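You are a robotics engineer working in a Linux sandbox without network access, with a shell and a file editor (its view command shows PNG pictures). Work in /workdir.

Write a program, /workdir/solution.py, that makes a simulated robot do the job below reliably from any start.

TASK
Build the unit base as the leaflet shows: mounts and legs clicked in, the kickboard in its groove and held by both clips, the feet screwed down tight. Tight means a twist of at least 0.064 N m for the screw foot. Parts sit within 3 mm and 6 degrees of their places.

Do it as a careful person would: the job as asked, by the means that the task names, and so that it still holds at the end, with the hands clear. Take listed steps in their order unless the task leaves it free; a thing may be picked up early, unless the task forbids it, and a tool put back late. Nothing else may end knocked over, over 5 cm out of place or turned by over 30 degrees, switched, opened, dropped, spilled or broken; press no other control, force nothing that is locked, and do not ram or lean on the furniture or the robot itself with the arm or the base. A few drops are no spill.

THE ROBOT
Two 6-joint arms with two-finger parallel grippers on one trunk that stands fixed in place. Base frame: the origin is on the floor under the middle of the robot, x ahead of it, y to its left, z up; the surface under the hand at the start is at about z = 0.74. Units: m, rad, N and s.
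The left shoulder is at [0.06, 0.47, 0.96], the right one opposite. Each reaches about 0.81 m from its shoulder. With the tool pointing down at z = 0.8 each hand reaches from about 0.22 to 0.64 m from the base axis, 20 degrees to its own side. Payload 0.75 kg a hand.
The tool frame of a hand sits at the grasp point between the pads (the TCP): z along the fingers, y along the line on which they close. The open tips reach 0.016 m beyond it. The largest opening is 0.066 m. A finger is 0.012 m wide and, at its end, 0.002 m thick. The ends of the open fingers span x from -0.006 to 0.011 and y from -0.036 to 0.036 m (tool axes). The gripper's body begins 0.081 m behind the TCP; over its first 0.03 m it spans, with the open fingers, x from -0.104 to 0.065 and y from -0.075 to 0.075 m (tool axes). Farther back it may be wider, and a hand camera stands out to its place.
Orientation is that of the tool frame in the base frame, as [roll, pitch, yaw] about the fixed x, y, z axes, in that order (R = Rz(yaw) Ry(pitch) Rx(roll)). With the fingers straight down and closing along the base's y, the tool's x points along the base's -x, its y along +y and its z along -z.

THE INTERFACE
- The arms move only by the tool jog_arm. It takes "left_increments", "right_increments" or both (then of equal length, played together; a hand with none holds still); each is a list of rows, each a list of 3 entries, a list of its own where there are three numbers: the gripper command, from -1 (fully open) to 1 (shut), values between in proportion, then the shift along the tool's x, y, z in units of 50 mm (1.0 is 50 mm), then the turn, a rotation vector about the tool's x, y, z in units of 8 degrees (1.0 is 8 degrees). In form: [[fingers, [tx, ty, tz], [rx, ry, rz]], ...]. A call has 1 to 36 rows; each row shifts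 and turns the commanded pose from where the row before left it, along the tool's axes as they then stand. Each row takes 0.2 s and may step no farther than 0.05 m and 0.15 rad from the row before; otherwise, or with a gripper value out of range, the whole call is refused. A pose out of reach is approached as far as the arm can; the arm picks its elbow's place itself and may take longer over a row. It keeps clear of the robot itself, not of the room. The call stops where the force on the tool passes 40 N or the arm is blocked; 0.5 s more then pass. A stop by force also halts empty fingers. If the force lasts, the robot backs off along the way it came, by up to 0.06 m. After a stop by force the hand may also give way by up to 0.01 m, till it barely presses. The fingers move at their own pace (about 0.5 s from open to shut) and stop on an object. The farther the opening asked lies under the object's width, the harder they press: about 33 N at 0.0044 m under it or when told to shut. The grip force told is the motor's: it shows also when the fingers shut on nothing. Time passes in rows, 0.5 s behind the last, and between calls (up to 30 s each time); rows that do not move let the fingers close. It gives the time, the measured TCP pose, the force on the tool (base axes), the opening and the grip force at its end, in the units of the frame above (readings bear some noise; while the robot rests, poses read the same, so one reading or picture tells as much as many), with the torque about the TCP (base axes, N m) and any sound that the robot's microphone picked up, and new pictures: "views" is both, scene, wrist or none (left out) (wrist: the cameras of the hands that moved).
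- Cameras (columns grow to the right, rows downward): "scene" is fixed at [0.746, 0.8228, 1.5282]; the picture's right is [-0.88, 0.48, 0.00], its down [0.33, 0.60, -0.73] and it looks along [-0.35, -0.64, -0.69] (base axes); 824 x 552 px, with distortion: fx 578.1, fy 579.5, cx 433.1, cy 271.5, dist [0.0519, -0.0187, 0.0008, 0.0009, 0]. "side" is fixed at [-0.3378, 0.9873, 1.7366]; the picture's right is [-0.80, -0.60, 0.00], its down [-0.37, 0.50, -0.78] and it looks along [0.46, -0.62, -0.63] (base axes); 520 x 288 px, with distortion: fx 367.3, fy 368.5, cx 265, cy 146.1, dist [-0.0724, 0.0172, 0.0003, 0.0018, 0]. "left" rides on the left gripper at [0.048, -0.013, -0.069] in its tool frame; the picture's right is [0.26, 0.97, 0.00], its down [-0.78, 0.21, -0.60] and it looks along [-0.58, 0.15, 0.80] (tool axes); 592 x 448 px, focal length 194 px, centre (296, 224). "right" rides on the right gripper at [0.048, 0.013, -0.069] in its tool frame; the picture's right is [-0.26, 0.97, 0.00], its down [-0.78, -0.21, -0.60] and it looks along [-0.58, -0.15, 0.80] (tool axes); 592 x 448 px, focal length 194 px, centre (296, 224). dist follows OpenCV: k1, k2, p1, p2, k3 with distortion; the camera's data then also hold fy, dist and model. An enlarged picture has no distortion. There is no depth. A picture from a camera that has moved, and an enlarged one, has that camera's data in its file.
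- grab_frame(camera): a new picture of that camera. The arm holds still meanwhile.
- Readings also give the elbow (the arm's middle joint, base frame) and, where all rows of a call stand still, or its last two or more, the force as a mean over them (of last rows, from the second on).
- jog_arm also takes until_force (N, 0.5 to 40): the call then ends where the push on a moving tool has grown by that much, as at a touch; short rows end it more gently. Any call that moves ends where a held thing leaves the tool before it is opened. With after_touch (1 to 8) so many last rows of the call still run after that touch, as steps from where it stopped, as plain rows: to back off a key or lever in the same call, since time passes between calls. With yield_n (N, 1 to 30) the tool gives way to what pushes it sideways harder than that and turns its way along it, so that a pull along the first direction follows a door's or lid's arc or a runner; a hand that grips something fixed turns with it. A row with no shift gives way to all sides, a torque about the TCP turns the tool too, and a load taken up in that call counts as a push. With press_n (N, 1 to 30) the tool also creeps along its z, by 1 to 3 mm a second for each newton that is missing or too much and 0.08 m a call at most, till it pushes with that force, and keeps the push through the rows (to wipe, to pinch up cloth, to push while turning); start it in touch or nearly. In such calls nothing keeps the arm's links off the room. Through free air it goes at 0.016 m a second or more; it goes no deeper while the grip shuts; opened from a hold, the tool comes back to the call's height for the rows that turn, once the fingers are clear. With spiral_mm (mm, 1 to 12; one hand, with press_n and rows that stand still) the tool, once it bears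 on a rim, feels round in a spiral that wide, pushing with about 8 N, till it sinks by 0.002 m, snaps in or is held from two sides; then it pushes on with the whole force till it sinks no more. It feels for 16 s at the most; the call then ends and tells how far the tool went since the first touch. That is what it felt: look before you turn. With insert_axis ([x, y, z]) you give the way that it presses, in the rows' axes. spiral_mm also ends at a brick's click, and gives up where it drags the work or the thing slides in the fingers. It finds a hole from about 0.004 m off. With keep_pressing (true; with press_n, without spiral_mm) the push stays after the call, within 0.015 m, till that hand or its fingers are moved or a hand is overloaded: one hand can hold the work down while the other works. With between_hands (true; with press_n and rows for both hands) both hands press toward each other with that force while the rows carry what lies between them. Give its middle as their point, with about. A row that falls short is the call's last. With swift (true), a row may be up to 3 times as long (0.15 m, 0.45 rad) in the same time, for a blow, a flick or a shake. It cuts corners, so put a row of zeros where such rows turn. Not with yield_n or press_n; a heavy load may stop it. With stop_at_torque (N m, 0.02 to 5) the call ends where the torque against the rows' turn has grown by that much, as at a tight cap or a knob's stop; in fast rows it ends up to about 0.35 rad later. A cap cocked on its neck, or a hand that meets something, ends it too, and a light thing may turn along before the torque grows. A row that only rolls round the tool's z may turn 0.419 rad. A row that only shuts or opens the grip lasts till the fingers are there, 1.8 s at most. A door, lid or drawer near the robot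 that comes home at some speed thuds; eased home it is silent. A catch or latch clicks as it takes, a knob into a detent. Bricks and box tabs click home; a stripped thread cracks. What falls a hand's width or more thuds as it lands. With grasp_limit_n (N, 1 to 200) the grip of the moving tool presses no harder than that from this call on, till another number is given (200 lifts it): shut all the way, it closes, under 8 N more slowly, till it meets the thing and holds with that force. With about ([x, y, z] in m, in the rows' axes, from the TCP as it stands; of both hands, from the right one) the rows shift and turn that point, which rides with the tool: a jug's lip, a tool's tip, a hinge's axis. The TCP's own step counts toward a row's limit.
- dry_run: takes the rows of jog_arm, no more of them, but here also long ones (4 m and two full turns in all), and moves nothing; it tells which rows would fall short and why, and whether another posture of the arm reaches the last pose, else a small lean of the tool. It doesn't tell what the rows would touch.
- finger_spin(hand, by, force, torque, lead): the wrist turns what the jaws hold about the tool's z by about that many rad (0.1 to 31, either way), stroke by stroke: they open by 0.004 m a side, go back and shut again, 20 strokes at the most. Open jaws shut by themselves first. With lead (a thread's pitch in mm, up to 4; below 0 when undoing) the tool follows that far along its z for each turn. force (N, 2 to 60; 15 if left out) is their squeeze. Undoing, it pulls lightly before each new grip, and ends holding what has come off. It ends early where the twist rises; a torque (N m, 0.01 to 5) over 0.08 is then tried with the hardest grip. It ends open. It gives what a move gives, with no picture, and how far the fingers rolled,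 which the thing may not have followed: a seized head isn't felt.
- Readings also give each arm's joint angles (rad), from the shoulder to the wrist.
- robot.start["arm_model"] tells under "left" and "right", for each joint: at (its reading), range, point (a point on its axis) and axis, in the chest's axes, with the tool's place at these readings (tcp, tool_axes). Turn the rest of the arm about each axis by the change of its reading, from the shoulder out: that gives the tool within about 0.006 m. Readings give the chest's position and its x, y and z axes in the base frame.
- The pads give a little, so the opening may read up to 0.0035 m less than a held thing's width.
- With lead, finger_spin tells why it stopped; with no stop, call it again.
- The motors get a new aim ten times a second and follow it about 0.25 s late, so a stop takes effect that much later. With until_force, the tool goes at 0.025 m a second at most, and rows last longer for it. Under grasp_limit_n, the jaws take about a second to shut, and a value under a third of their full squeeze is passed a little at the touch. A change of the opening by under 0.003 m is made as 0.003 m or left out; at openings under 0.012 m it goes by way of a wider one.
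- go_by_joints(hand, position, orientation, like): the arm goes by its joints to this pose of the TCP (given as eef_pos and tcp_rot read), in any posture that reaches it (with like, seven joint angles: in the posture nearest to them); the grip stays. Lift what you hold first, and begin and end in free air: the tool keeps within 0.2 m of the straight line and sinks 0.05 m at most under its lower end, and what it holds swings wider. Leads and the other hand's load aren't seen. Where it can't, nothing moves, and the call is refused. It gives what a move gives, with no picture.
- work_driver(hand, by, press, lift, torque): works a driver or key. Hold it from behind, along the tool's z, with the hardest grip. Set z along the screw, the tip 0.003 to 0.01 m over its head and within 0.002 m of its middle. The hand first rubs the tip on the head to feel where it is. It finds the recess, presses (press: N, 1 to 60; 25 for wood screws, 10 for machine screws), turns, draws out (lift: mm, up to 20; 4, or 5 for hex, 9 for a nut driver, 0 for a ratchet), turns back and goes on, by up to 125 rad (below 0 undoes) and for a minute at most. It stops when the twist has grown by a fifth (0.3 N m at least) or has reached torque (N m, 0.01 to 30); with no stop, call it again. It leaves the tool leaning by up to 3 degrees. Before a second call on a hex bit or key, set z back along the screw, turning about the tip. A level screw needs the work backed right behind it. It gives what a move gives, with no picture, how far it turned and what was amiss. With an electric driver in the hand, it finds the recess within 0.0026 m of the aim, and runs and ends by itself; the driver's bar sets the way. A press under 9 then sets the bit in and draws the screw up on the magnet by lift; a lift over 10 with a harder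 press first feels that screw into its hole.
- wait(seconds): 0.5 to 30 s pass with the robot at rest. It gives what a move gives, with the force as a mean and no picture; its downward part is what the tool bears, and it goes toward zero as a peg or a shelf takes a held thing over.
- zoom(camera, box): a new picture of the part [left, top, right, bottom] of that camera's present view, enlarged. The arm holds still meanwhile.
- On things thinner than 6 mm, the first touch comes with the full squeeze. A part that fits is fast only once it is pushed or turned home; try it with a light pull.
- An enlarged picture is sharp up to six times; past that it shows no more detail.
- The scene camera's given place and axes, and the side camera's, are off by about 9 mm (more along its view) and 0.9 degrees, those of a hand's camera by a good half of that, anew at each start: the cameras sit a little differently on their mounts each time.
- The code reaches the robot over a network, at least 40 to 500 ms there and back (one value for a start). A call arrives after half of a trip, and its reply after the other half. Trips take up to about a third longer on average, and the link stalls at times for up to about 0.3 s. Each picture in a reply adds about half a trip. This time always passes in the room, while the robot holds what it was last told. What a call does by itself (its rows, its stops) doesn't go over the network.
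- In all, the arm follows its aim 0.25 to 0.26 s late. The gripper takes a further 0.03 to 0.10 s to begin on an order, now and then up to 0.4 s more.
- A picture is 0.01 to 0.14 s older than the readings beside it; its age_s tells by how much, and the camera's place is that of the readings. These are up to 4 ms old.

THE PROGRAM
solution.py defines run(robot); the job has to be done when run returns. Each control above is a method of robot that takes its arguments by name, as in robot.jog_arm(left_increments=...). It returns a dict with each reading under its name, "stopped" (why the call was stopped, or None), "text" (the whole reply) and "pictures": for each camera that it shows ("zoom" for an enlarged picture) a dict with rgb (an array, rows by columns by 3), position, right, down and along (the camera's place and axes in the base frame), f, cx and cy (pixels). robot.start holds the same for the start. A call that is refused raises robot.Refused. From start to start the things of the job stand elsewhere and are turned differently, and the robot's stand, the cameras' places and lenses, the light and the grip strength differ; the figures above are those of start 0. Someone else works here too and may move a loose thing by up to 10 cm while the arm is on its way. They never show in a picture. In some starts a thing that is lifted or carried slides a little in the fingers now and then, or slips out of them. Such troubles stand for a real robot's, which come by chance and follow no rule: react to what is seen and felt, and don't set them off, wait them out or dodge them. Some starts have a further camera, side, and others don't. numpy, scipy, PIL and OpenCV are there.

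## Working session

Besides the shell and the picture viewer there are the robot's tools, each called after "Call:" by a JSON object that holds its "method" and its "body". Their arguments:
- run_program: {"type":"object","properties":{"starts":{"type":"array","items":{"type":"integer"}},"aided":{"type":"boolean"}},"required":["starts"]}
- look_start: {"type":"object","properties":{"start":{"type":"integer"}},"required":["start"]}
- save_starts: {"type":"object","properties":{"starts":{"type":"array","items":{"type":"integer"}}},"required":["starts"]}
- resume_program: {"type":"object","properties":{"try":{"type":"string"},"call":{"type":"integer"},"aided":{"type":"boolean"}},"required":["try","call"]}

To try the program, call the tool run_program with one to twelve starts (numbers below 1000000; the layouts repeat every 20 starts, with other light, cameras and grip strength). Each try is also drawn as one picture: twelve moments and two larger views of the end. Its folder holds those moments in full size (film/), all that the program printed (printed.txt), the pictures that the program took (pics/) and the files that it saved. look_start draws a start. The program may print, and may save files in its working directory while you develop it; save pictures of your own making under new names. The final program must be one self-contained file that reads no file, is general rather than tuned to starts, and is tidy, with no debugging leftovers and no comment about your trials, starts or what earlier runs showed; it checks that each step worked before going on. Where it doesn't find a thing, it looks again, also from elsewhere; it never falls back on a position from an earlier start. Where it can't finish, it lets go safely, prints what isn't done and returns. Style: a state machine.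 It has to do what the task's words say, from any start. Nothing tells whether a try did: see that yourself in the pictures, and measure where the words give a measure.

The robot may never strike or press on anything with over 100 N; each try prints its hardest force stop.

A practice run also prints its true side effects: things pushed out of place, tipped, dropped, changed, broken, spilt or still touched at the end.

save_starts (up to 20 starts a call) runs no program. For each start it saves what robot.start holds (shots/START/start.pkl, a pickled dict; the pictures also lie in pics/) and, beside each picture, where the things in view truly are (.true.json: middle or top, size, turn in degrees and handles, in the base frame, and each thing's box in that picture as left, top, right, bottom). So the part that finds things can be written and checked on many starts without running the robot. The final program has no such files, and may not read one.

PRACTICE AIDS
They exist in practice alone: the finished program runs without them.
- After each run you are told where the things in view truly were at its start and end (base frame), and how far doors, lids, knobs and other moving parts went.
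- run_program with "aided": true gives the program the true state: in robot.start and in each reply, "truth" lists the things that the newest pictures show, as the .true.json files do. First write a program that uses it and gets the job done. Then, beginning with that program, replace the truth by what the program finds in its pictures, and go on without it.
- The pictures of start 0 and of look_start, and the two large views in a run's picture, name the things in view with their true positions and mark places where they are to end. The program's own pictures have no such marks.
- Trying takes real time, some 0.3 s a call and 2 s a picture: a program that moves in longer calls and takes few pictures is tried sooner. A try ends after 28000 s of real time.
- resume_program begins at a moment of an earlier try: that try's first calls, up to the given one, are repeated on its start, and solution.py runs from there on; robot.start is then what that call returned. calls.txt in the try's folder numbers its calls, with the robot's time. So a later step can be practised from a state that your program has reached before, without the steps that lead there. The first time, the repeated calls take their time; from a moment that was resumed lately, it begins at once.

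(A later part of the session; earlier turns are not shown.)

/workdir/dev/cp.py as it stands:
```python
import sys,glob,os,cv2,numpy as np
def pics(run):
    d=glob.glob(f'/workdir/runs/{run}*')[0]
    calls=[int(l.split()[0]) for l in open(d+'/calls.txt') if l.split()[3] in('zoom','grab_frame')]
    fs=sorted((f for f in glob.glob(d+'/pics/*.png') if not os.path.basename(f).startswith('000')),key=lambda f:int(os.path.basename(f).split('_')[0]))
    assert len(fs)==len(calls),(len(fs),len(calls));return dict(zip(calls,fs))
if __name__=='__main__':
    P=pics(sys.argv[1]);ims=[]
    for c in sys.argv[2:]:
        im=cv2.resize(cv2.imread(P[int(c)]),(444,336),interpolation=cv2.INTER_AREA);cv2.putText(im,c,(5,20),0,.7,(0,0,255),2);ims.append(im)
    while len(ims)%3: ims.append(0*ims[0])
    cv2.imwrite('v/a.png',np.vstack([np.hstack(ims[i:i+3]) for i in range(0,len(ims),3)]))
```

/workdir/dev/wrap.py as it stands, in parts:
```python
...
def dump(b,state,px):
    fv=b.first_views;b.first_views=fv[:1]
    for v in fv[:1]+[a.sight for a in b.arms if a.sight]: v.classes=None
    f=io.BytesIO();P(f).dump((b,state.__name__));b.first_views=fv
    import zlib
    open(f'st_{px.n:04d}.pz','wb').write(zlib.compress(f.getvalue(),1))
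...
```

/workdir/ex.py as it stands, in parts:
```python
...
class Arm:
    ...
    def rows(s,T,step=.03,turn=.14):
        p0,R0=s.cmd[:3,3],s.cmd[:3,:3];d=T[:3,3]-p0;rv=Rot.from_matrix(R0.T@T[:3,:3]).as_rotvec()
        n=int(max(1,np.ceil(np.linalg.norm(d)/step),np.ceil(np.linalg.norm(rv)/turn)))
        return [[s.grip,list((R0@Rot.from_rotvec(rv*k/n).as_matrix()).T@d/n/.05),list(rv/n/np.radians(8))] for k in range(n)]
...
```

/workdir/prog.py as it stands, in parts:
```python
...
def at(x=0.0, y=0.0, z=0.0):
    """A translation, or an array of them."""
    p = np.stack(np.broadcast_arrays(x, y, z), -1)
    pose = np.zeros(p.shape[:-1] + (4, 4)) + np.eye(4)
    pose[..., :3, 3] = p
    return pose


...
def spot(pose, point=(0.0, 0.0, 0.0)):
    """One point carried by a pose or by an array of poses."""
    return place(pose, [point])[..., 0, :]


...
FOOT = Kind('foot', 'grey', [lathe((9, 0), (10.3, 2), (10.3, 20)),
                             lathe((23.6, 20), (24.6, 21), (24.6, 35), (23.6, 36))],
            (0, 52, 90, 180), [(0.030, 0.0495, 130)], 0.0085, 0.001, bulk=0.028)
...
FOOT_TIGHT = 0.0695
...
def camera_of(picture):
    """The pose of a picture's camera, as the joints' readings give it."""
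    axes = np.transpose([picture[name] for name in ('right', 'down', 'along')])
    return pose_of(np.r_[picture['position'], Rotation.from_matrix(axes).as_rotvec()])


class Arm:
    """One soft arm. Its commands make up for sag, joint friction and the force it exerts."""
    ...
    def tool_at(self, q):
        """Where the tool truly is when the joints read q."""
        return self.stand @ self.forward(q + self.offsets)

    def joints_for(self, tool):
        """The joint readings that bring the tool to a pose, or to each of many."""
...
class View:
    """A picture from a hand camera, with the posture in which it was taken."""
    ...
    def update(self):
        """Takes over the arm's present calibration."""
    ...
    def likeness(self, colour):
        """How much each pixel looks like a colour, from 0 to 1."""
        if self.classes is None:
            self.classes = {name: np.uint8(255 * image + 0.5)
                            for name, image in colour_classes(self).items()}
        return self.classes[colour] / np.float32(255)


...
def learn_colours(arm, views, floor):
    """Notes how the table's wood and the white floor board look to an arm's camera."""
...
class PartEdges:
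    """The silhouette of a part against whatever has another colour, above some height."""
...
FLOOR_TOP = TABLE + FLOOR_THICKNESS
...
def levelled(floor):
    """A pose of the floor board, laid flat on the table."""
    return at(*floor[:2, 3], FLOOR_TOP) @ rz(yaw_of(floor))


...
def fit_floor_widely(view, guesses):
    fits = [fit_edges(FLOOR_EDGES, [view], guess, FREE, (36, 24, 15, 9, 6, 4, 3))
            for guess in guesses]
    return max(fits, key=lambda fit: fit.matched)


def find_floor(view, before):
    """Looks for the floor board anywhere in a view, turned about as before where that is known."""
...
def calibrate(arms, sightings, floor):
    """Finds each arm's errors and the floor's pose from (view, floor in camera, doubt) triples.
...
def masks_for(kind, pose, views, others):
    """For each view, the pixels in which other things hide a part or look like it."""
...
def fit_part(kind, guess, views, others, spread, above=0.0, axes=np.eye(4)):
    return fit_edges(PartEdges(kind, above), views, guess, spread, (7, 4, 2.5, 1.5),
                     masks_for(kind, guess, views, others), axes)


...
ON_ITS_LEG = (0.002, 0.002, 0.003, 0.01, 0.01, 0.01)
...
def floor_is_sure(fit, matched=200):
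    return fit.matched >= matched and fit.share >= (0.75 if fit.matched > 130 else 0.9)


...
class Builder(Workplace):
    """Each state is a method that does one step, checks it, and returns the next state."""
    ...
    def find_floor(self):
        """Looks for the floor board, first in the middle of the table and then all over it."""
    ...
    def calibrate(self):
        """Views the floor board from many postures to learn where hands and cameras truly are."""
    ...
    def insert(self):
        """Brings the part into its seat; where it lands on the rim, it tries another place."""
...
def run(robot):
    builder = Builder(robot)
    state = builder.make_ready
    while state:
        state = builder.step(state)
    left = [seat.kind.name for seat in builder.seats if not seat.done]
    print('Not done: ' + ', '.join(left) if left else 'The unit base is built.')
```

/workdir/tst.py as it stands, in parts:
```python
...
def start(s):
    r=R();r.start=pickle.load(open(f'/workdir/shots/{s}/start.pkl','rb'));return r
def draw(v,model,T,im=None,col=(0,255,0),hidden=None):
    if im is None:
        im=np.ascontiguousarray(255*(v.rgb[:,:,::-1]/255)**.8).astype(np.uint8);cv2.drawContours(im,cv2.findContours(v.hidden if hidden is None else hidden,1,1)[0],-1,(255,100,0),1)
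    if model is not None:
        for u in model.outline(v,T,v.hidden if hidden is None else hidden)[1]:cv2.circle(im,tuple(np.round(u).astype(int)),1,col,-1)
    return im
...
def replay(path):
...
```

View /workdir/v/a.png

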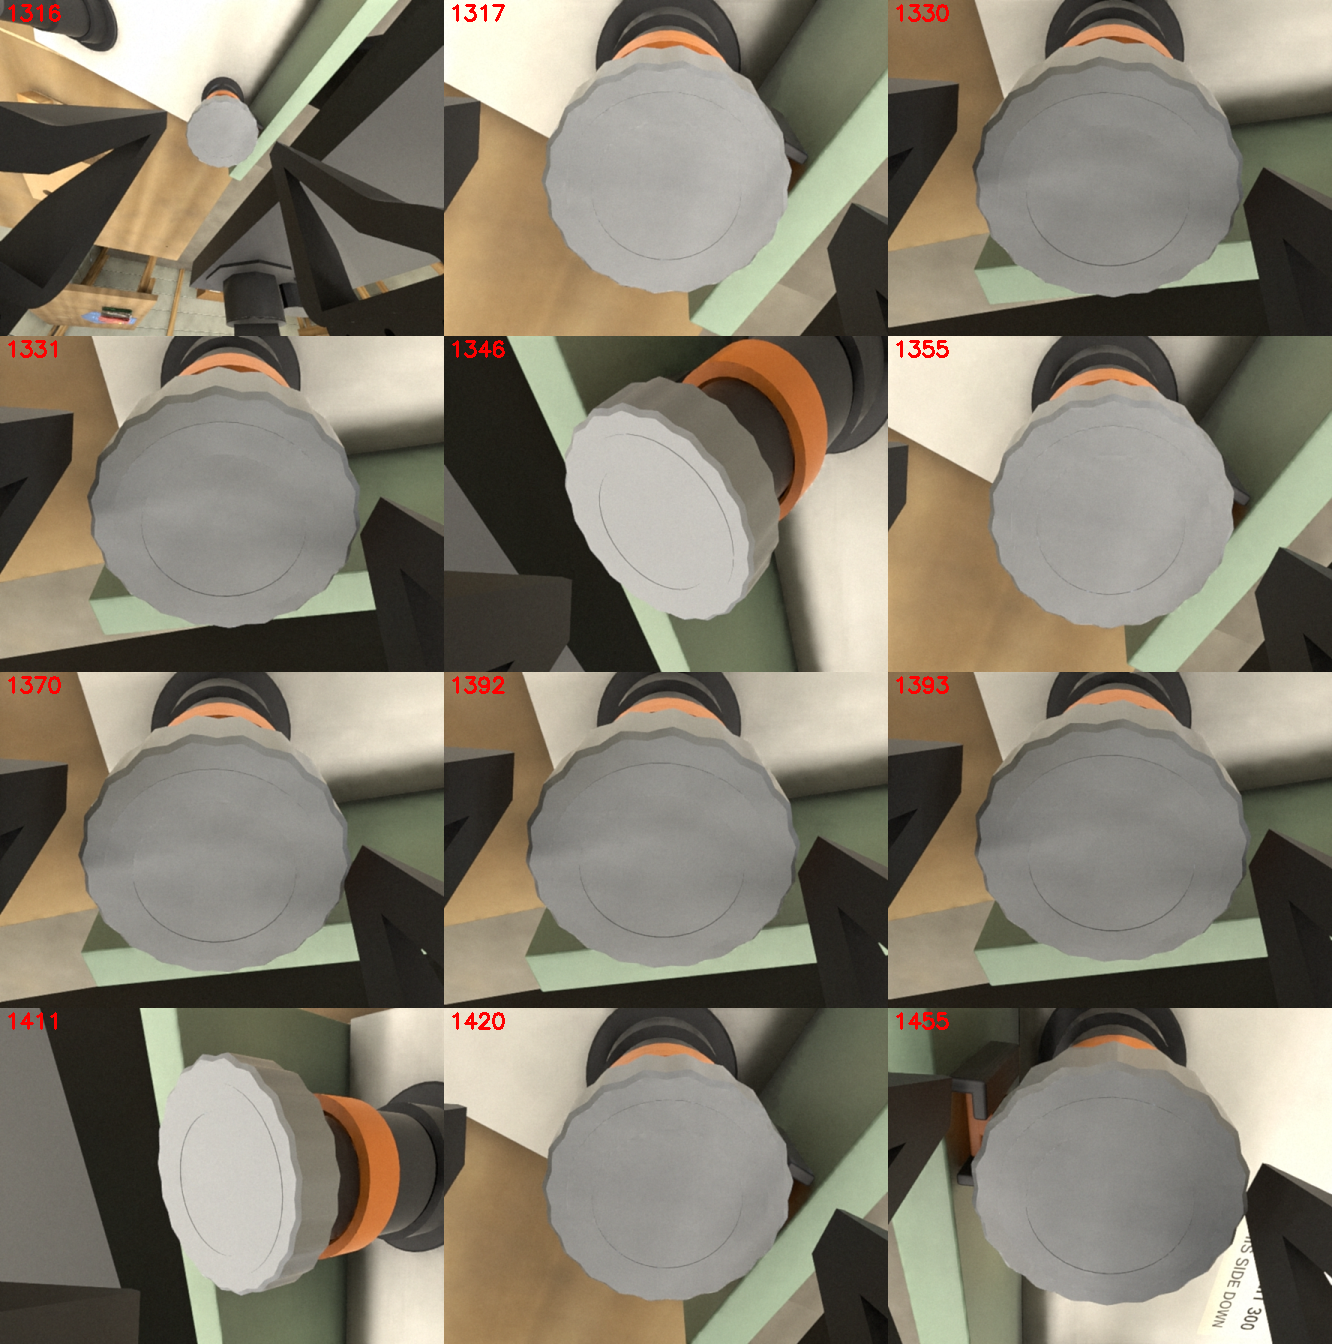

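```bash
cd /workdir && export OMP_NUM_THREADS=1 && cat > dev/off.py <<'EOF'
"""Offline views of a self-contained run."""
import sys,json; sys.path.insert(0,'/workdir')
from tst import *
from dev.cp import pics
def load(b,f,side=None,width=0.066):
    j=json.load(open(f[:-4]+'.json'));j=dict(j);j['rgb']=cv2.imread(f)[:,:,::-1].copy()
    side=side or ('left' if '_left' in f else 'right' if '_right' in f else None)
    arm=b.arms[side=='right']
    v=View.__new__(View);v.arm=arm;v.width=width;v.rgb=j['rgb'];v.f=j['f'];v.centre=np.array([j['cx'],j['cy']])-.5
    v.size=np.array(v.rgb.shape[1::-1]);v.load=[]
    raw=Arm.__new__(Arm);raw.__dict__.update(arm.__dict__);raw.offsets=np.zeros(6);raw.stand=np.eye(4)
    v.q=raw.joints_for(camera_of(j)@inv(arm.nominal_eye));v.update();return v
def calibrated(run,s):
    P=pics(run);b=Builder(start(s%20));sightings=[];cs=sorted(P)
    views=[load(b,P[c]) for c in cs[:27]]
    b.floor=find_floor(views[0],None).pose;b.floor=levelled(b.floor)
    for v in views[1:]:
        v.update();fit=fit_floor_widely(v,[b.floor])
        if not floor_is_sure(fit): fit=find_floor(v,b.floor)
        if floor_is_sure(fit):
            sightings.append((v,v.to_camera@fit.pose,fit.doubt));b.floor,m=calibrate(b.arms,sightings,b.floor)
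    vs=[v for v,*_ in sightings]
    for v in vs:v.update()
    for a in b.arms: learn_colours(a,[v for v in vs if v.arm is a],b.floor)
    print('calibrated',len(vs),np.percentile(m,85),spot(b.floor));return b,P
EOF
cat runs/049_start517/pics/$(ls runs/049_start517/pics | grep zoom.json | tail -1); cat > dev/c517.py <<'EOF'
from off import *
b,P=calibrated('049_start517',517)
print(P[1316])
side='left' if 'left' in P[1316] else 'right'
ims=[]
for c in (1317,1330,1331,1370,1392,1393,1420):
    v=load(b,P[c],side);tool=v.arm.tool_at(v.q)
    best=None
    for z in (0.0695,0.074,0.079):
      for dx in(-.003,0,.003):
        guess=at(*(spot(tool)[:2]+[dx,0]),FLOOR_TOP+z)
        f=fit_part(FOOT,guess,[v],[],ON_ITS_LEG,FLOOR_TOP+FOOT_TIGHT+0.02)
        if best is None or f.worth>best.worth: best=f
    g=at(*spot(best.pose));m=PartEdges(FOOT,FLOOR_TOP+FOOT_TIGHT+0.02);mask=masks_for(FOOT,g,[v],[])[0]
    print(c,best.matched,best.expected,round(best.share,2),spot(best.pose)*1e3)
    im=draw(v,m,best.pose,hidden=mask)
    if c in(1317,1330,1370,1392): ims.append(np.vstack([cv2.resize(x,(444,336)) for x in(im,cv2.cvtColor(np.uint8(255*m.likeness[v]),cv2.COLOR_GRAY2BGR),cv2.cvtColor(np.uint8(255*v.likeness('grey')),cv2.COLOR_GRAY2BGR))]))
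cv2.imwrite('v/a.png',np.hstack(ims))
pickle.dump([(a.offsets,a.stand,a.eye,a.wood,a.white) for a in b.arms],open('v/c517.pk','wb'))
EOF
python3 dev/c517.py
```

```text
{"position": [0.2756, 0.1791, 0.9606], "right": [-0.193, 0.9811, -0.0104], "down": [0.7957, 0.1627, 0.5833], "along": [0.5741, 0.1043, -0.8122], "f": 700.0, "cx": 531.7, "cy": 765.0, "age_s": 0.038}calibrated 26 0.5794565991354281 [0.42 0.07 0.76]
/workdir/runs/049_start517/pics/1388_left.png
1317 161 205.0 0.79 [295.92 142.08 839.07]
1330 151 217.0 0.7 [294.82 142.07 835.83]
1331 149 220.0 0.68 [294.89 141.96 835.87]
1370 137 207.0 0.66 [293.25 143.02 832.27]
1392 149 216.0 0.69 [292.58 143.21 828.71]
1393 140 217.0 0.65 [292.36 143.18 828.62]
1420 157 206.0 0.76 [292.73 142.77 829.03]
```

View /workdir/v/a.png

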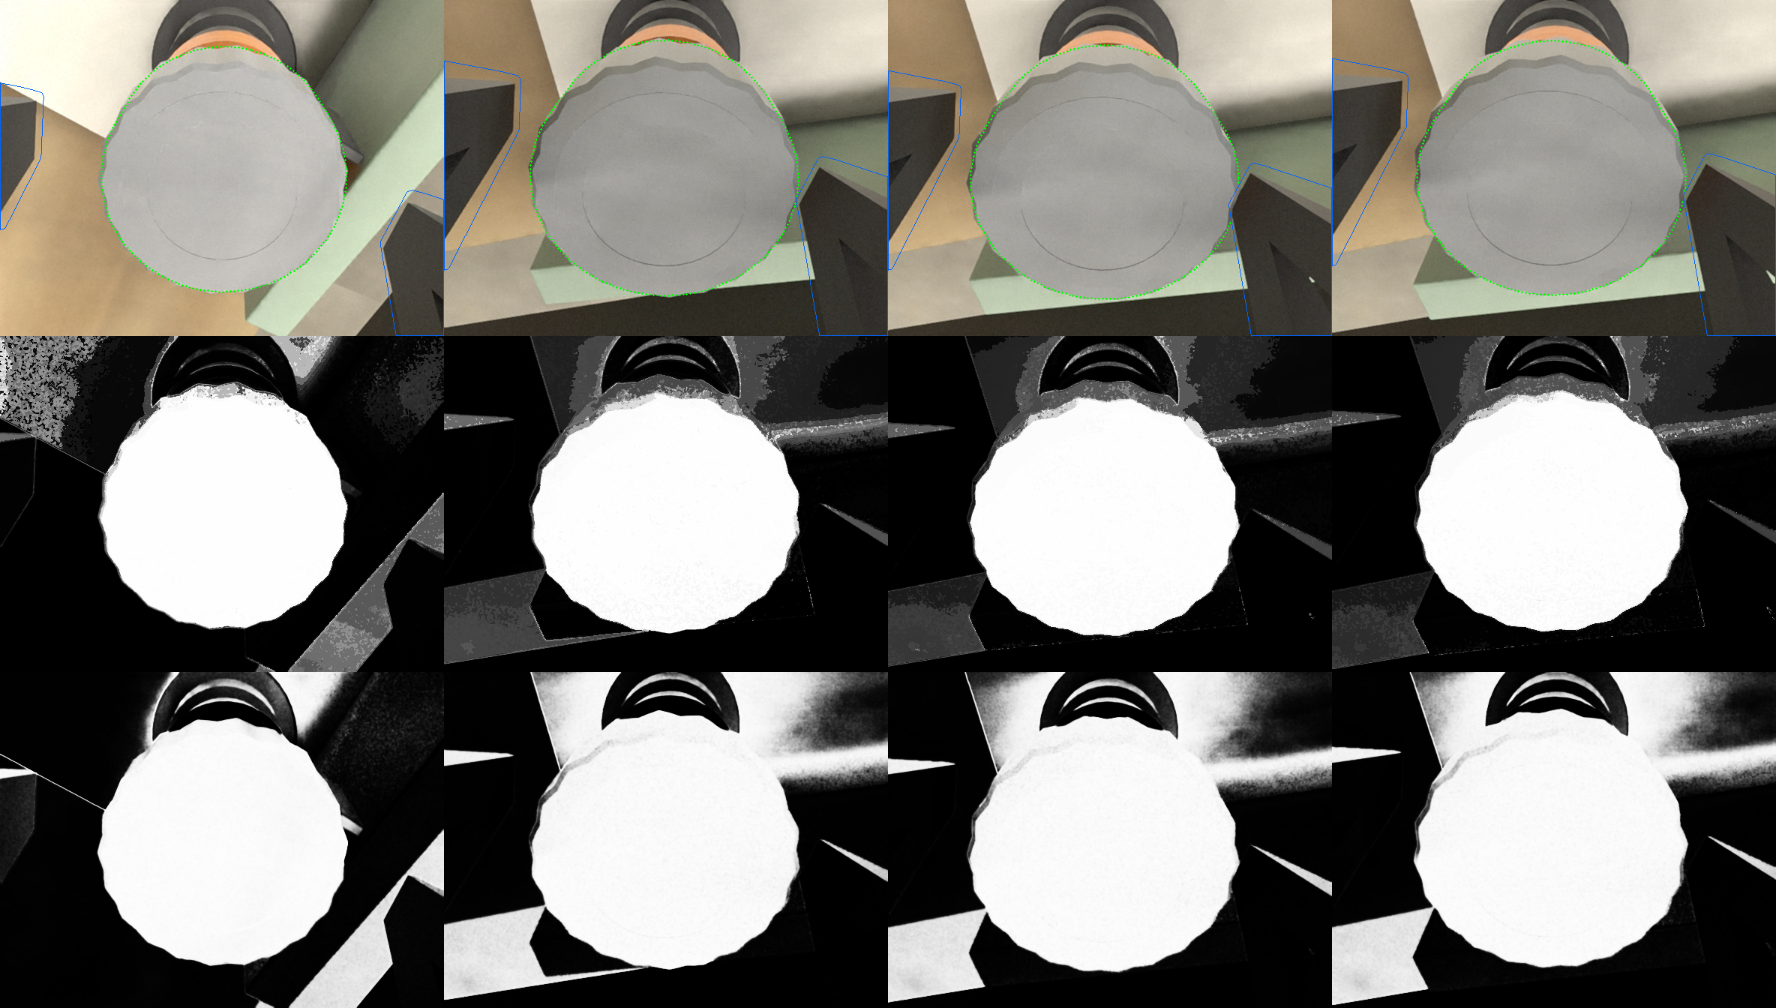

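```bash
cd /workdir && export OMP_NUM_THREADS=1 && grep -h "fit f.*tighten_foot" runs/0[34]*/log.txt | awk '{print $4}' | python3 -c "
import sys,numpy as np
a=np.array([float(x) for x in sys.stdin]);print(len(a));print(np.histogram(a,np.arange(0,1.06,.05)))"; grep "fit f.*tighten_foot" runs/0[34]*/log.txt | awk '$5<0.66' | sed 's/  */ /g' | cut -c1-130 | head -40
cat > dev/c517b.py <<'EOF'
import sys,glob; sys.path.insert(0,'/workdir')
from tst import *
fs=sorted(glob.glob('/workdir/runs/04[5-7]*/f*_tighten_foot.pk'));rng=np.random.default_rng(0);rows=[]
for p in fs[::4]:
    model,views,guess,spread,reaches,masks,axes=replay(p)
    good=fit_part(FOOT,guess,views,[],spread,model.above)
    for d in (0.005,0.008,0.012,0.02):
        a=rng.uniform(0,6.28);g=at(d*np.cos(a),d*np.sin(a))@guess
        f=fit_part(FOOT,g,views,[],spread,model.above)
        rows.append((d,good.share,f.share,1e3*norm(spot(f.pose,.028*Z)-spot(good.pose,.028*Z))))
r=np.array(rows);print(len(r))
for lo,hi in((0,.3),(.3,.4),(.4,.45),(.45,.5),(.5,.55),(.55,.6),(.6,.7),(.7,1.1)):
    k=(r[:,2]>=lo)&(r[:,2]<hi);print(lo,hi,k.sum(),'wrong>2mm',(r[k,3]>2).sum(),np.sort(r[k,3])[-4:])
EOF
timeout 400 python3 dev/c517b.py; python3 dev/cp.py 049_start510 628 633 639 729 734 740 751 766 770 776 827 837
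```

```text
1143
(array([  0,   0,   0,   0,   0,   3,   0,   0,   0,   0,   0,   0,   1,
         1,   6,  46, 367, 268, 324, 126,   1]), array([0.  , 0.05, 0.1 , 0.15, 0.2 , 0.25, 0.3 , 0.35, 0.4 , 0.45, 0.5 ,
       0.55, 0.6 , 0.65, 0.7 , 0.75, 0.8 , 0.85, 0.9 , 0.95, 1.  , 1.05]))
runs/037_start147/log.txt: fit f1495_84_tighten_foot 128 0.62 d [-2.1 -2. -3.6] [ 0.6 -0.4 -0.1]
runs/045_start412/log.txt: fit f1171_33_tighten_foot 63 0.28 d [-2.5 -4.2 -1.2] [-0.6 -0.7 -0. ]
runs/045_start413/log.txt: fit f1110_27_tighten_foot 30 0.29 d [-1.8 -1.9 -7.3] [-0.2 -0.3 0. ]
runs/045_start433/log.txt: fit f1429_54_tighten_foot 48 0.27 d [-2.2 3.8 0. ] [ 0. -0.3 0.1]
348
0 0.3 115 wrong>2mm 115 [20.5  20.73 20.99 21.04]
0.3 0.4 44 wrong>2mm 44 [18.85 19.92 21.31 23.94]
0.4 0.45 21 wrong>2mm 20 [15.12 16.84 19.17 22.72]
0.45 0.5 14 wrong>2mm 14 [ 8.8  11.32 12.14 17.89]
0.5 0.55 13 wrong>2mm 13 [ 7.33  7.89  9.06 14.96]
0.55 0.6 1 wrong>2mm 1 [13.47]
0.6 0.7 3 wrong>2mm 1 [0.24 0.94 9.61]
0.7 1.1 137 wrong>2mm 6 [ 4.25  7.57  9.65 10.2 ]
```

View /workdir/v/a.png

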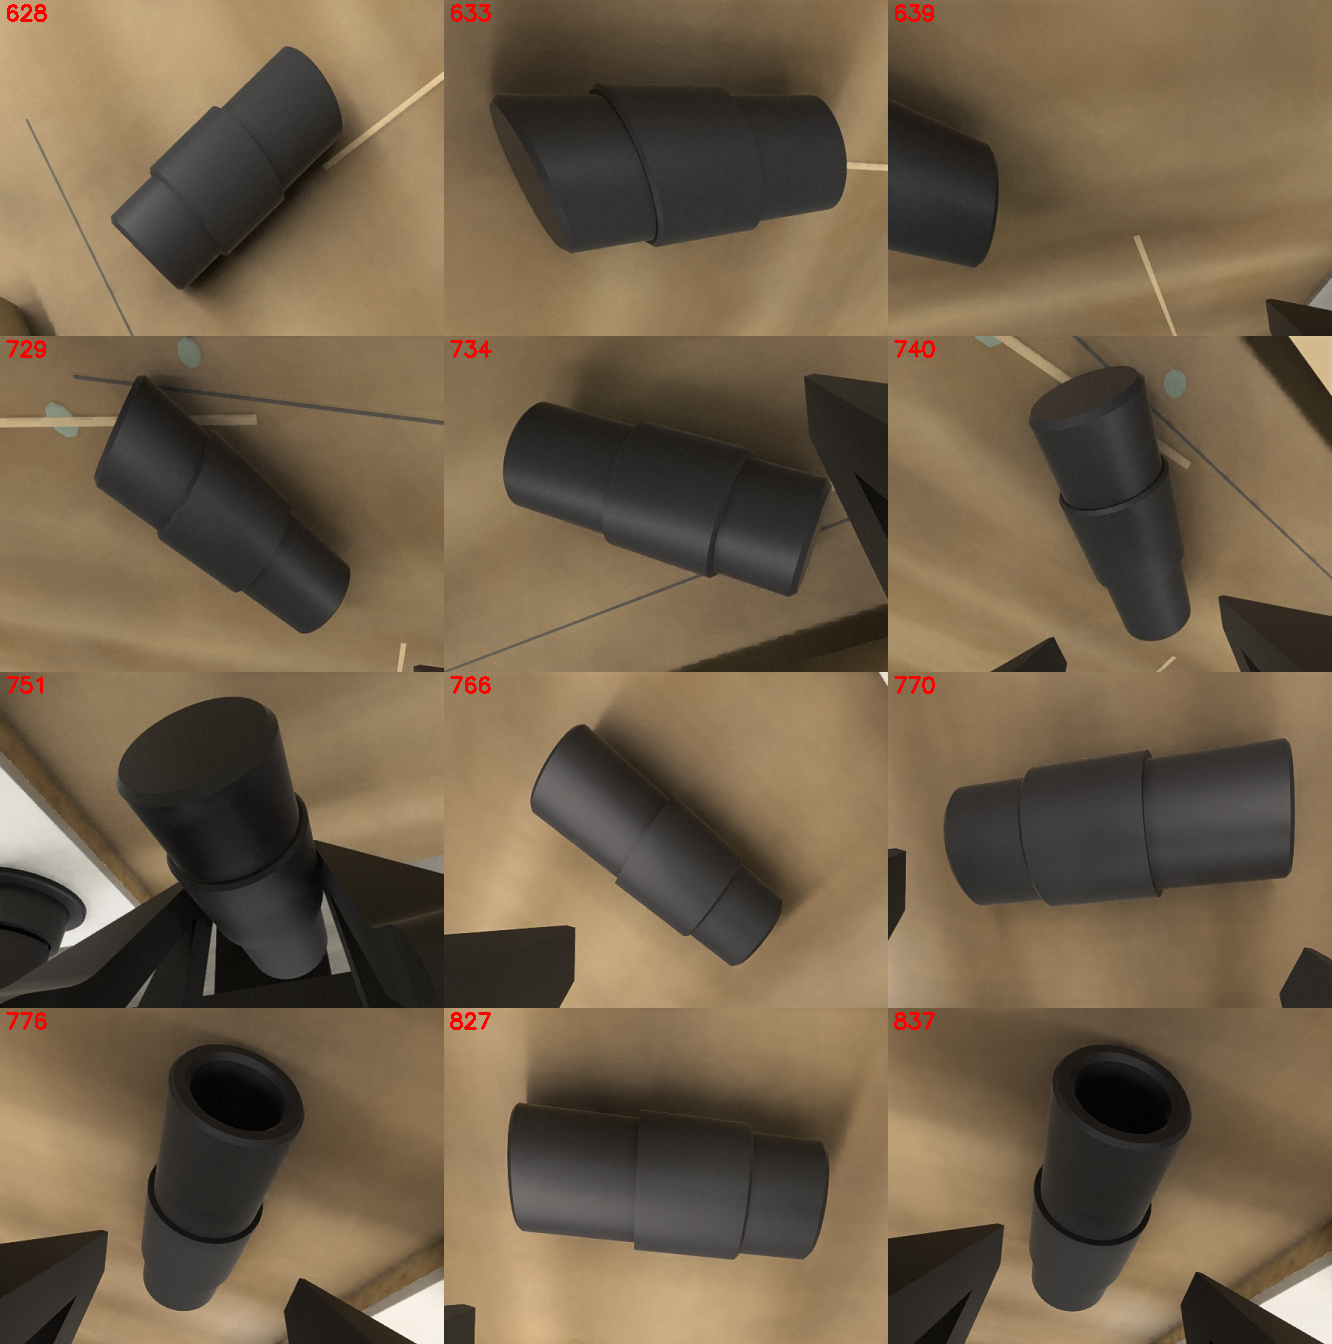

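```bash
cd /workdir && cmp solution.py old/solution_048.py && echo same && df -h /workdir | tail -1
```

```text
same
/dev/vda        252G   23G   59G  28% /
```

Call:
{"method": "run_program", "body": {"starts": [500,501,502,506,507,514]}}

```text
start 500: the program ran to its end; ended at 2617 s after 1565 calls; force stops 0; side effects: none; picture: runs/050_start500/film.png
truly, at the start (base frame, m): unit floor middle [0.391, 0.105, 0.749], turned -90.0 degrees; kickboard middle [0.398, 0.316, 0.789], turned 178.0 degrees; kickboard clip middle [0.386, 0.453, 0.748], turned -15.0 degrees; kickboard clip middle [0.259, 0.396, 0.748], turned 172.0 degrees; leg mount middle [0.365, 0.593, 0.757], turned 29.0 degrees; unit leg middle [0.261, -0.11, 0.758], turned -125.0 degrees; screw foot middle [0.609, -0.205, 0.758], turned 141.0 degrees; leg mount middle [0.478, 0.414, 0.764], turned -92.0 degrees; unit leg middle [0.366, -0.128, 0.782], turned -105.0 degrees; screw foot middle [0.519, -0.376, 0.758], turned 63.0 degrees; leg mount middle [0.567, 0.496, 0.764], turned -92.0 degrees; unit leg middle [0.467, -0.109, 0.758], turned -126.0 degrees; screw foot middle [0.301, -0.334, 0.758], turned -62.0 degrees; leg mount middle [0.564, 0.41, 0.764], turned -92.0 degrees; unit leg middle [0.586, -0.113, 0.758], turned 15.0 degrees; screw foot middle [0.294, -0.255, 0.758], turned -175.0 degrees
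truly, at the end (base frame, m): unit floor middle [0.347, 0.011, 0.749], turned -87.0 degrees; kickboard middle [0.24, 0.005, 0.797], turned -86.0 degrees; kickboard clip middle [0.266, 0.107, 0.822], turned -87.0 degrees; kickboard clip middle [0.278, -0.093, 0.822], turned -87.0 degrees; leg mount middle [0.443, -0.083, 0.765], turned -115.0 degrees; unit leg middle [0.443, -0.083, 0.805], turned -59.0 degrees; screw foot middle [0.273, 0.107, 0.845], turned 173.0 degrees; leg mount middle [0.431, 0.117, 0.765], turned -108.0 degrees; unit leg middle [0.285, -0.092, 0.805], turned -88.0 degrees; screw foot middle [0.285, -0.092, 0.845], turned 101.0 degrees; leg mount middle [0.273, 0.107, 0.765], turned -139.0 degrees; unit leg middle [0.431, 0.117, 0.805], turned -16.0 degrees; screw foot middle [0.431, 0.117, 0.845], turned -169.0 degrees; leg mount middle [0.285, -0.092, 0.765], turned -134.0 degrees; unit leg middle [0.273, 0.107, 0.805], turned -50.0 degrees; screw foot middle [0.443, -0.083, 0.845], turned -178.0 degrees
examine: the mount is not where it was
The unit base is built.

start 501: the program ran to its end; ended at 2444 s after 1420 calls; force stops 0; side effects: none; picture: runs/050_start501/film.png
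truly, at the start (base frame, m): unit floor middle [0.385, 0.063, 0.749], turned -91.0 degrees; kickboard middle [0.453, 0.26, 0.789], turned 178.0 degrees; kickboard clip middle [0.3, 0.536, 0.748], turned -142.0 degrees; kickboard clip middle [0.323, 0.341, 0.748], turned -69.0 degrees; leg mount middle [0.382, 0.565, 0.757], turned -101.0 degrees; unit leg middle [0.23, -0.166, 0.758], turned -132.0 degrees; screw foot middle [0.608, -0.077, 0.758], turned 27.0 degrees; leg mount middle [0.417, 0.374, 0.764], turned -90.0 degrees; unit leg middle [0.335, -0.148, 0.758], turned -44.0 degrees; screw foot middle [0.635, -0.211, 0.758], turned -168.0 degrees; leg mount middle [0.504, 0.567, 0.757], turned -22.0 degrees; unit leg middle [0.436, -0.136, 0.782], turned -87.0 degrees; screw foot middle [0.293, -0.313, 0.758], turned -65.0 degrees; leg mount middle [0.503, 0.374, 0.764], turned -90.0 degrees; unit leg middle [0.5, -0.154, 0.782], turned -88.0 degrees; screw foot middle [0.488, -0.432, 0.758], turned -129.0 degrees
truly, at the end (base frame, m): unit floor middle [0.342, 0.021, 0.749], turned -93.0 degrees; kickboard middle [0.234, 0.026, 0.797], turned -93.0 degrees; kickboard clip middle [0.262, -0.076, 0.822], turned -92.0 degrees; kickboard clip middle [0.271, 0.124, 0.822], turned -92.0 degrees; leg mount middle [0.427, -0.083, 0.765], turned 81.0 degrees; unit leg middle [0.436, 0.117, 0.805], turned -59.0 degrees; screw foot middle [0.436, 0.117, 0.845], turned 8.0 degrees; leg mount middle [0.278, 0.124, 0.765], turned -119.0 degrees; unit leg middle [0.278, 0.124, 0.805], turned -168.0 degrees; screw foot middle [0.278, 0.124, 0.845], turned -124.0 degrees; leg mount middle [0.269, -0.076, 0.765], turned -101.0 degrees; unit leg middle [0.427,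 -0.083, 0.805], turned -82.0 degrees; screw foot middle [0.427, -0.083, 0.845], turned -54.0 degrees; leg mount middle [0.436, 0.117, 0.765], turned -114.0 degrees; unit leg middle [0.269, -0.076, 0.805], turned -65.0 degrees; screw foot middle [0.269, -0.076, 0.845], turned -94.0 degrees
The unit base is built.

start 502: the program ran to its end; ended at 2737 s after 1600 calls; force stops 0; side effects: none; picture: runs/050_start502/film.png
truly, at the start (base frame, m): unit floor middle [0.51, -0.053, 0.749], turned -87.0 degrees; kickboard middle [0.411, 0.158, 0.789], turned 175.0 degrees; kickboard clip middle [0.354, 0.409, 0.748], turned -166.0 degrees; kickboard clip middle [0.374, 0.302, 0.748], turned 162.0 degrees; leg mount middle [0.455, 0.343, 0.764], turned -92.0 degrees; unit leg middle [0.317, -0.246, 0.782], turned -95.0 degrees; screw foot middle [0.283, -0.484, 0.758], turned 23.0 degrees; leg mount middle [0.453, 0.257, 0.764], turned -92.0 degrees; unit leg middle [0.317, -0.167, 0.782], turned -87.0 degrees; screw foot middle [0.467, -0.557, 0.758], turned -163.0 degrees; leg mount middle [0.593, 0.461, 0.757], turned -143.0 degrees; unit leg middle [0.443, -0.276, 0.758], turned 151.0 degrees; screw foot middle [0.304, -0.336, 0.758], turned 10.0 degrees; leg mount middle [0.62, 0.159, 0.757], turned -110.0 degrees; unit leg middle [0.641, -0.298, 0.758], turned 103.0 degrees; screw foot middle [0.561, -0.325, 0.759], turned 142.0 degrees
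truly, at the end (base frame, m): unit floor middle [0.351, -0.063, 0.749], turned -83.0 degrees; kickboard middle [0.243, -0.075, 0.797], turned -83.0 degrees; kickboard clip middle [0.287, -0.171, 0.822], turned -83.0 degrees; kickboard clip middle [0.264, 0.028, 0.822], turned -84.0 degrees; leg mount middle [0.295, -0.17, 0.765], turned -138.0 degrees; unit leg middle [0.295, -0.17, 0.805], turned -91.0 degrees; screw foot middle [0.428, 0.047, 0.845], turned -25.0 degrees; leg mount middle [0.452, -0.151, 0.765], turned 78.0 degrees; unit leg middle [0.452, -0.151, 0.805], turned -139.0 degrees; screw foot middle [0.271, 0.029, 0.845], turned -79.0 degrees; leg mount middle [0.271, 0.029, 0.765], turned -180.0 degrees; unit leg middle [0.428, 0.047, 0.805], turned -67.0 degrees; screw foot middle [0.295, -0.17, 0.845], turned 31.0 degrees; leg mount middle [0.428, 0.047, 0.765], turned -7.0 degrees; unit leg middle [0.271, 0.029, 0.805], turned -84.0 degrees; screw foot middle [0.452, -0.151, 0.845], turned 114.0 degrees
pick: the mount is not under the hand
The unit base is built.

start 506: the program ran to its end; ended at 2965 s after 1543 calls; force stops 0; side effects: none; picture: runs/050_start506/film.png
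truly, at the start (base frame, m): unit floor middle [0.4, 0.016, 0.749], turned -91.0 degrees; kickboard middle [0.413, 0.223, 0.789], turned 177.0 degrees; kickboard clip middle [0.301, 0.475, 0.748], turned -61.0 degrees; kickboard clip middle [0.294, 0.34, 0.748], turned 1.0 degrees; leg mount middle [0.392, 0.413, 0.764], turned -89.0 degrees; unit leg middle [0.212, -0.17, 0.782], turned -98.0 degrees; screw foot middle [0.238, -0.337, 0.758], turned -152.0 degrees; leg mount middle [0.392, 0.327, 0.764], turned -89.0 degrees; unit leg middle [0.345, -0.199, 0.758], turned 11.0 degrees; screw foot middle [0.383, -0.53, 0.758], turned -52.0 degrees; leg mount middle [0.482, 0.548, 0.757], turned -60.0 degrees; unit leg middle [0.488, -0.211, 0.758], turned 167.0 degrees; screw foot middle [0.46, -0.312, 0.762], turned -91.0 degrees; leg mount middle [0.59, 0.314, 0.757], turned 62.0 degrees; unit leg middle [0.586, -0.145, 0.758], turned -96.0 degrees; screw foot middle [0.628, -0.409, 0.758], turned 35.0 degrees
truly, at the end (base frame, m): unit floor middle [0.361, -0.018, 0.749], turned -91.0 degrees; kickboard middle [0.254, -0.015, 0.797], turned -91.0 degrees; kickboard clip middle [0.288, 0.084, 0.822], turned -91.0 degrees; kickboard clip middle [0.284, -0.116, 0.822], turned -90.0 degrees; leg mount middle [0.449, -0.12, 0.765], turned -162.0 degrees; unit leg middle [0.449, -0.12, 0.805], turned -62.0 degrees; screw foot middle [0.453, 0.08, 0.845], turned 115.0 degrees; leg mount middle [0.295, 0.084, 0.765], turned -104.0 degrees; unit leg middle [0.453, 0.08, 0.805], turned -83.0 degrees; screw foot middle [0.291, -0.116, 0.845], turned 23.0 degrees; leg mount middle [0.453, 0.08, 0.765], turned -112.0 degrees; unit leg middle [0.295, 0.084, 0.805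], turned 172.0 degrees; screw foot middle [0.449, -0.12, 0.845], turned -62.0 degrees; leg mount middle [0.291, -0.116, 0.765], turned 17.0 degrees; unit leg middle [0.291, -0.116, 0.805], turned 87.0 degrees; screw foot middle [0.295, 0.084, 0.845], turned 51.0 degrees
tighten: the foot is not seen on its leg
The unit base is built.

start 507: the program ran to its end; ended at 3027 s after 1615 calls; force stops 0; side effects: none; picture: runs/050_start507/film.png
truly, at the start (base frame, m): unit floor middle [0.435, 0.013, 0.749], turned -91.0 degrees; kickboard middle [0.417, 0.217, 0.789], turned 175.0 degrees; kickboard clip middle [0.285, 0.494, 0.748], turned 102.0 degrees; kickboard clip middle [0.339, 0.403, 0.748], turned -36.0 degrees; leg mount middle [0.468, 0.422, 0.764], turned -94.0 degrees; unit leg middle [0.292, -0.263, 0.758], turned 84.0 degrees; screw foot middle [0.317, -0.387, 0.758], turned 64.0 degrees; leg mount middle [0.462, 0.336, 0.764], turned -94.0 degrees; unit leg middle [0.358, -0.233, 0.758], turned 79.0 degrees; screw foot middle [0.426, -0.508, 0.758], turned 158.0 degrees; leg mount middle [0.672, 0.268, 0.757], turned 54.0 degrees; unit leg middle [0.43, -0.2, 0.782], turned -75.0 degrees; screw foot middle [0.631, -0.358, 0.758], turned -122.0 degrees; leg mount middle [0.548, 0.33, 0.764], turned -94.0 degrees; unit leg middle [0.624, -0.166, 0.758], turned -132.0 degrees; screw foot middle [0.509, -0.186, 0.758], turned 103.0 degrees
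truly, at the end (base frame, m): unit floor middle [0.357, 0.011, 0.749], turned -96.0 degrees; kickboard middle [0.25, 0.022, 0.797], turned -96.0 degrees; kickboard clip middle [0.273, -0.081, 0.822], turned -98.0 degrees; kickboard clip middle [0.292, 0.118, 0.822], turned -99.0 degrees; leg mount middle [0.279, -0.082, 0.765], turned -106.0 degrees; unit leg middle [0.299, 0.117, 0.805], turned 154.0 degrees; screw foot middle [0.456, 0.101, 0.845], turned -151.0 degrees; leg mount middle [0.456, 0.101, 0.765], turned -67.0 degrees; unit leg middle [0.456, 0.101, 0.805], turned -178.0 degrees; screw foot middle [0.279, -0.082, 0.845], turned -152.0 degrees; leg mount middle [0.437, -0.098, 0.765], turned 24.0 degrees; unit leg middle [0.279, -0.082, 0.805], turned -63.0 degrees; screw foot middle [0.299, 0.117, 0.845], turned -66.0 degrees; leg mount middle [0.299, 0.117, 0.765], turned -133.0 degrees; unit leg middle [0.437, -0.098, 0.805], turned -11.0 degrees; screw foot middle [0.437, -0.098, 0.845], turned 161.0 degrees
pick: the clip is not under the hand
tighten: left arm: stopped in row 21 (left hand): the held thing left the tool; the commanded pose is now the measured one
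The unit base is built.

start 514: the program ran to its end; ended at 3077 s after 1716 calls; force stops 0; side effects: none; picture: runs/050_start514/film.png
truly, at the start (base frame, m): unit floor middle [0.482, 0.107, 0.749], turned -86.0 degrees; kickboard middle [0.411, 0.316, 0.789], turned -177.0 degrees; kickboard clip middle [0.329, 0.566, 0.748], turned -32.0 degrees; kickboard clip middle [0.323, 0.451, 0.748], turned -21.0 degrees; leg mount middle [0.438, 0.494, 0.764], turned -85.0 degrees; unit leg middle [0.301, -0.05, 0.758], turned 82.0 degrees; screw foot middle [0.508, -0.338, 0.759], turned 27.0 degrees; leg mount middle [0.445, 0.408, 0.764], turned -85.0 degrees; unit leg middle [0.376, -0.092, 0.758], turned -138.0 degrees; screw foot middle [0.294, -0.285, 0.758], turned 91.0 degrees; leg mount middle [0.705, 0.569, 0.757], turned -75.0 degrees; unit leg middle [0.464, -0.115, 0.782], turned -116.0 degrees; screw foot middle [0.345, -0.208, 0.758], turned 64.0 degrees; leg mount middle [0.708, 0.373, 0.757], turned -36.0 degrees; unit leg middle [0.62, -0.21, 0.758], turned -130.0 degrees; screw foot middle [0.542, -0.125, 0.758], turned -41.0 degrees
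truly, at the end (base frame, m): unit floor middle [0.341, 0.015, 0.749], turned -84.0 degrees; kickboard middle [0.234, 0.004, 0.797], turned -84.0 degrees; kickboard clip middle [0.257, 0.107, 0.822], turned -85.0 degrees; kickboard clip middle [0.276, -0.092, 0.822], turned -84.0 degrees; leg mount middle [0.421, 0.123, 0.765], turned -108.0 degrees; unit leg middle [0.263, 0.108, 0.805], turned -78.0 degrees; screw foot middle [0.421, 0.123, 0.845], turned 171.0 degrees; leg mount middle [0.263, 0.108, 0.765], turned -109.0 degrees; unit leg middle [0.421, 0.123, 0.805], turned -69.0 degrees; screw foot middle [0.44, -0.076, 0.845], turned 48.0 degrees; leg mount middle [0.283, -0.091, 0.765], turned -132.0 degrees; unit leg middle [0.283, -0.091, 0.805], turned -107.0 degrees; screw foot middle [0.283, -0.091, 0.845], turned 70.0 degrees; leg mount middle [0.44, -0.076, 0.765], turned -44.0 degrees; unit leg middle [0.44, -0.076, 0.805], turned -48.0 degrees; screw foot middle [0.263, 0.108, 0.845], turned -78.0 degrees
The unit base is built.
```

```bash
cd /workdir && cmp solution.py old/solution_048.py && for d in runs/04[89]_* runs/050_*; do cmp -s $d/solution.py solution.py || echo "differs: $d"; done; echo "same file in all final runs checked"
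python3 - <<'EOF'
import numpy as np
# start: clip-side mounts, kickboard centre, floor yaw, clip yaws (from the runs' truth reports)
R={503:((.286,-.094),(.272,.105),(.239,.003),-86,(-87,-86)),505:((.255,-.088),(.275,.111),(.225,.017),-96,(-96,-96)),
508:((.277,-.086),(.28,.114),(.239,.014),-91,(-90,-90)),511:((.276,-.097),(.265,.103),(.231,.001),-87,(-88,-88)),
513:((.442,.07),(.242,.07),(.342,.109),-180,(-178,-179)),518:((.306,-.139),(.291,.061),(.258,-.041),-86,(-86,-86)),
504:((.278,-.267),(.277,-.067),(.238,-.166),-90,(-92,-92)),509:((.291,-.107),(.275,.092),(.243,-.01),-86,(-87,-87)),
510:((.456,.247),(.425,.049),(.48,.142),81,(81,81)),512:((.282,.114),(.286,-.086),(.245,.013),-89,(-89,-89)),
517:((.288,.142),(.274,-.057),(.241,.047),-94,(-95,-95)),500:((.273,.107),(.285,-.092),(.24,.005),-87,(-87,-87)),
501:((.278,.124),(.269,-.076),(.234,.026),-93,(-92,-92)),502:((.295,-.17),(.271,.029),(.243,-.075),-83,(-83,-84)),
506:((.295,.084),(.291,-.116),(.254,-.015),-91,(-91,-90)),507:((.279,-.082),(.299,.117),(.25,.022),-96,(-98,-99)),
514:((.263,.108),(.283,-.091),(.234,.004),-84,(-85,-84))}
for s,(a,b,k,y,c) in R.items():
    t=np.radians(y+90);e=(np.array(a)+b)/2-.04*np.array([np.cos(t),np.sin(t)])
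    print(s,'kickboard off %.1f mm'%(1e3*np.linalg.norm(e-k)),'clip off',max(abs(x-y) for x in c),'deg')
EOF
for s in 506 507; do echo "== $s"; awk '$1>1000 && $4!="jog_arm"{printf "%s%s ",$1,substr($4,1,2)}' runs/050_start$s/calls.txt; echo; done
```

```text
same file in all final runs checked
503 kickboard off 0.3 mm clip off 1 deg
505 kickboard off 1.3 mm clip off 0 deg
508 kickboard off 0.9 mm clip off 1 deg
511 kickboard off 0.5 mm clip off 1 deg
513 kickboard off 1.0 mm clip off 2 deg
518 kickboard off 1.0 mm clip off 0 deg
504 kickboard off 1.1 mm clip off 2 deg
509 kickboard off 0.3 mm clip off 1 deg
510 kickboard off 0.3 mm clip off 0 deg
512 kickboard off 1.0 mm clip off 0 deg
517 kickboard off 1.7 mm clip off 1 deg
500 kickboard off 1.0 mm clip off 0 deg
501 kickboard off 0.5 mm clip off 1 deg
502 kickboard off 0.5 mm clip off 1 deg
506 kickboard off 1.0 mm clip off 1 deg
507 kickboard off 0.8 mm clip off 3 deg
514 kickboard off 0.8 mm clip off 1 deg
== 506
1008zo 1022zo 1036zo 1073zo 1079zo 1084zo 1090zo 1102zo 1103gr 1104zo 1119zo 1120gr 1126gr 1127zo 1142zo 1156zo 1171zo 1172zo 1180gr 1183gr 1186zo 1187gr 1193gr 1194zo 1227zo 1233zo 1238zo 1244zo 1255zo 1256gr 1257zo 1275zo 1276gr 1283gr 1284zo 1297zo 1313zo 1327zo 1361zo 1368zo 1373zo 1380zo 1392zo 1393gr 1394zo 1412zo 1413gr 1419gr 1420zo 1433zo 1450zo 1469zo 1507zo 1513zo 1516zo 1521zo 1536zo 1539zo 
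== 507
1002zo 1003gr 1004zo 1019zo 1020gr 1025gr 1026zo 1040zo 1053zo 1066zo 1101zo 1107zo 1112zo 1118zo 1129zo 1130gr 1131zo 1147zo 1148gr 1154gr 1155zo 1170zo 1185zo 1202zo 1234zo 1240zo 1245zo 1251zo 1261zo 1262gr 1263zo 1282zo 1283gr 1289gr 1290zo 1308go 1312gr 1315zo 1316gr 1322gr 1323zo 1337zo 1350zo 1385zo 1403zo 1410zo 1429gr 1432gr 1435zo 1438zo 1443zo 1459zo 1462zo 1467zo 1472zo 1478zo 1489zo 1490gr 1491zo 1507zo 1508gr 1516gr 1517zo 1530zo 1547zo 1563zo 1602zo 1607zo 1610zo 
```

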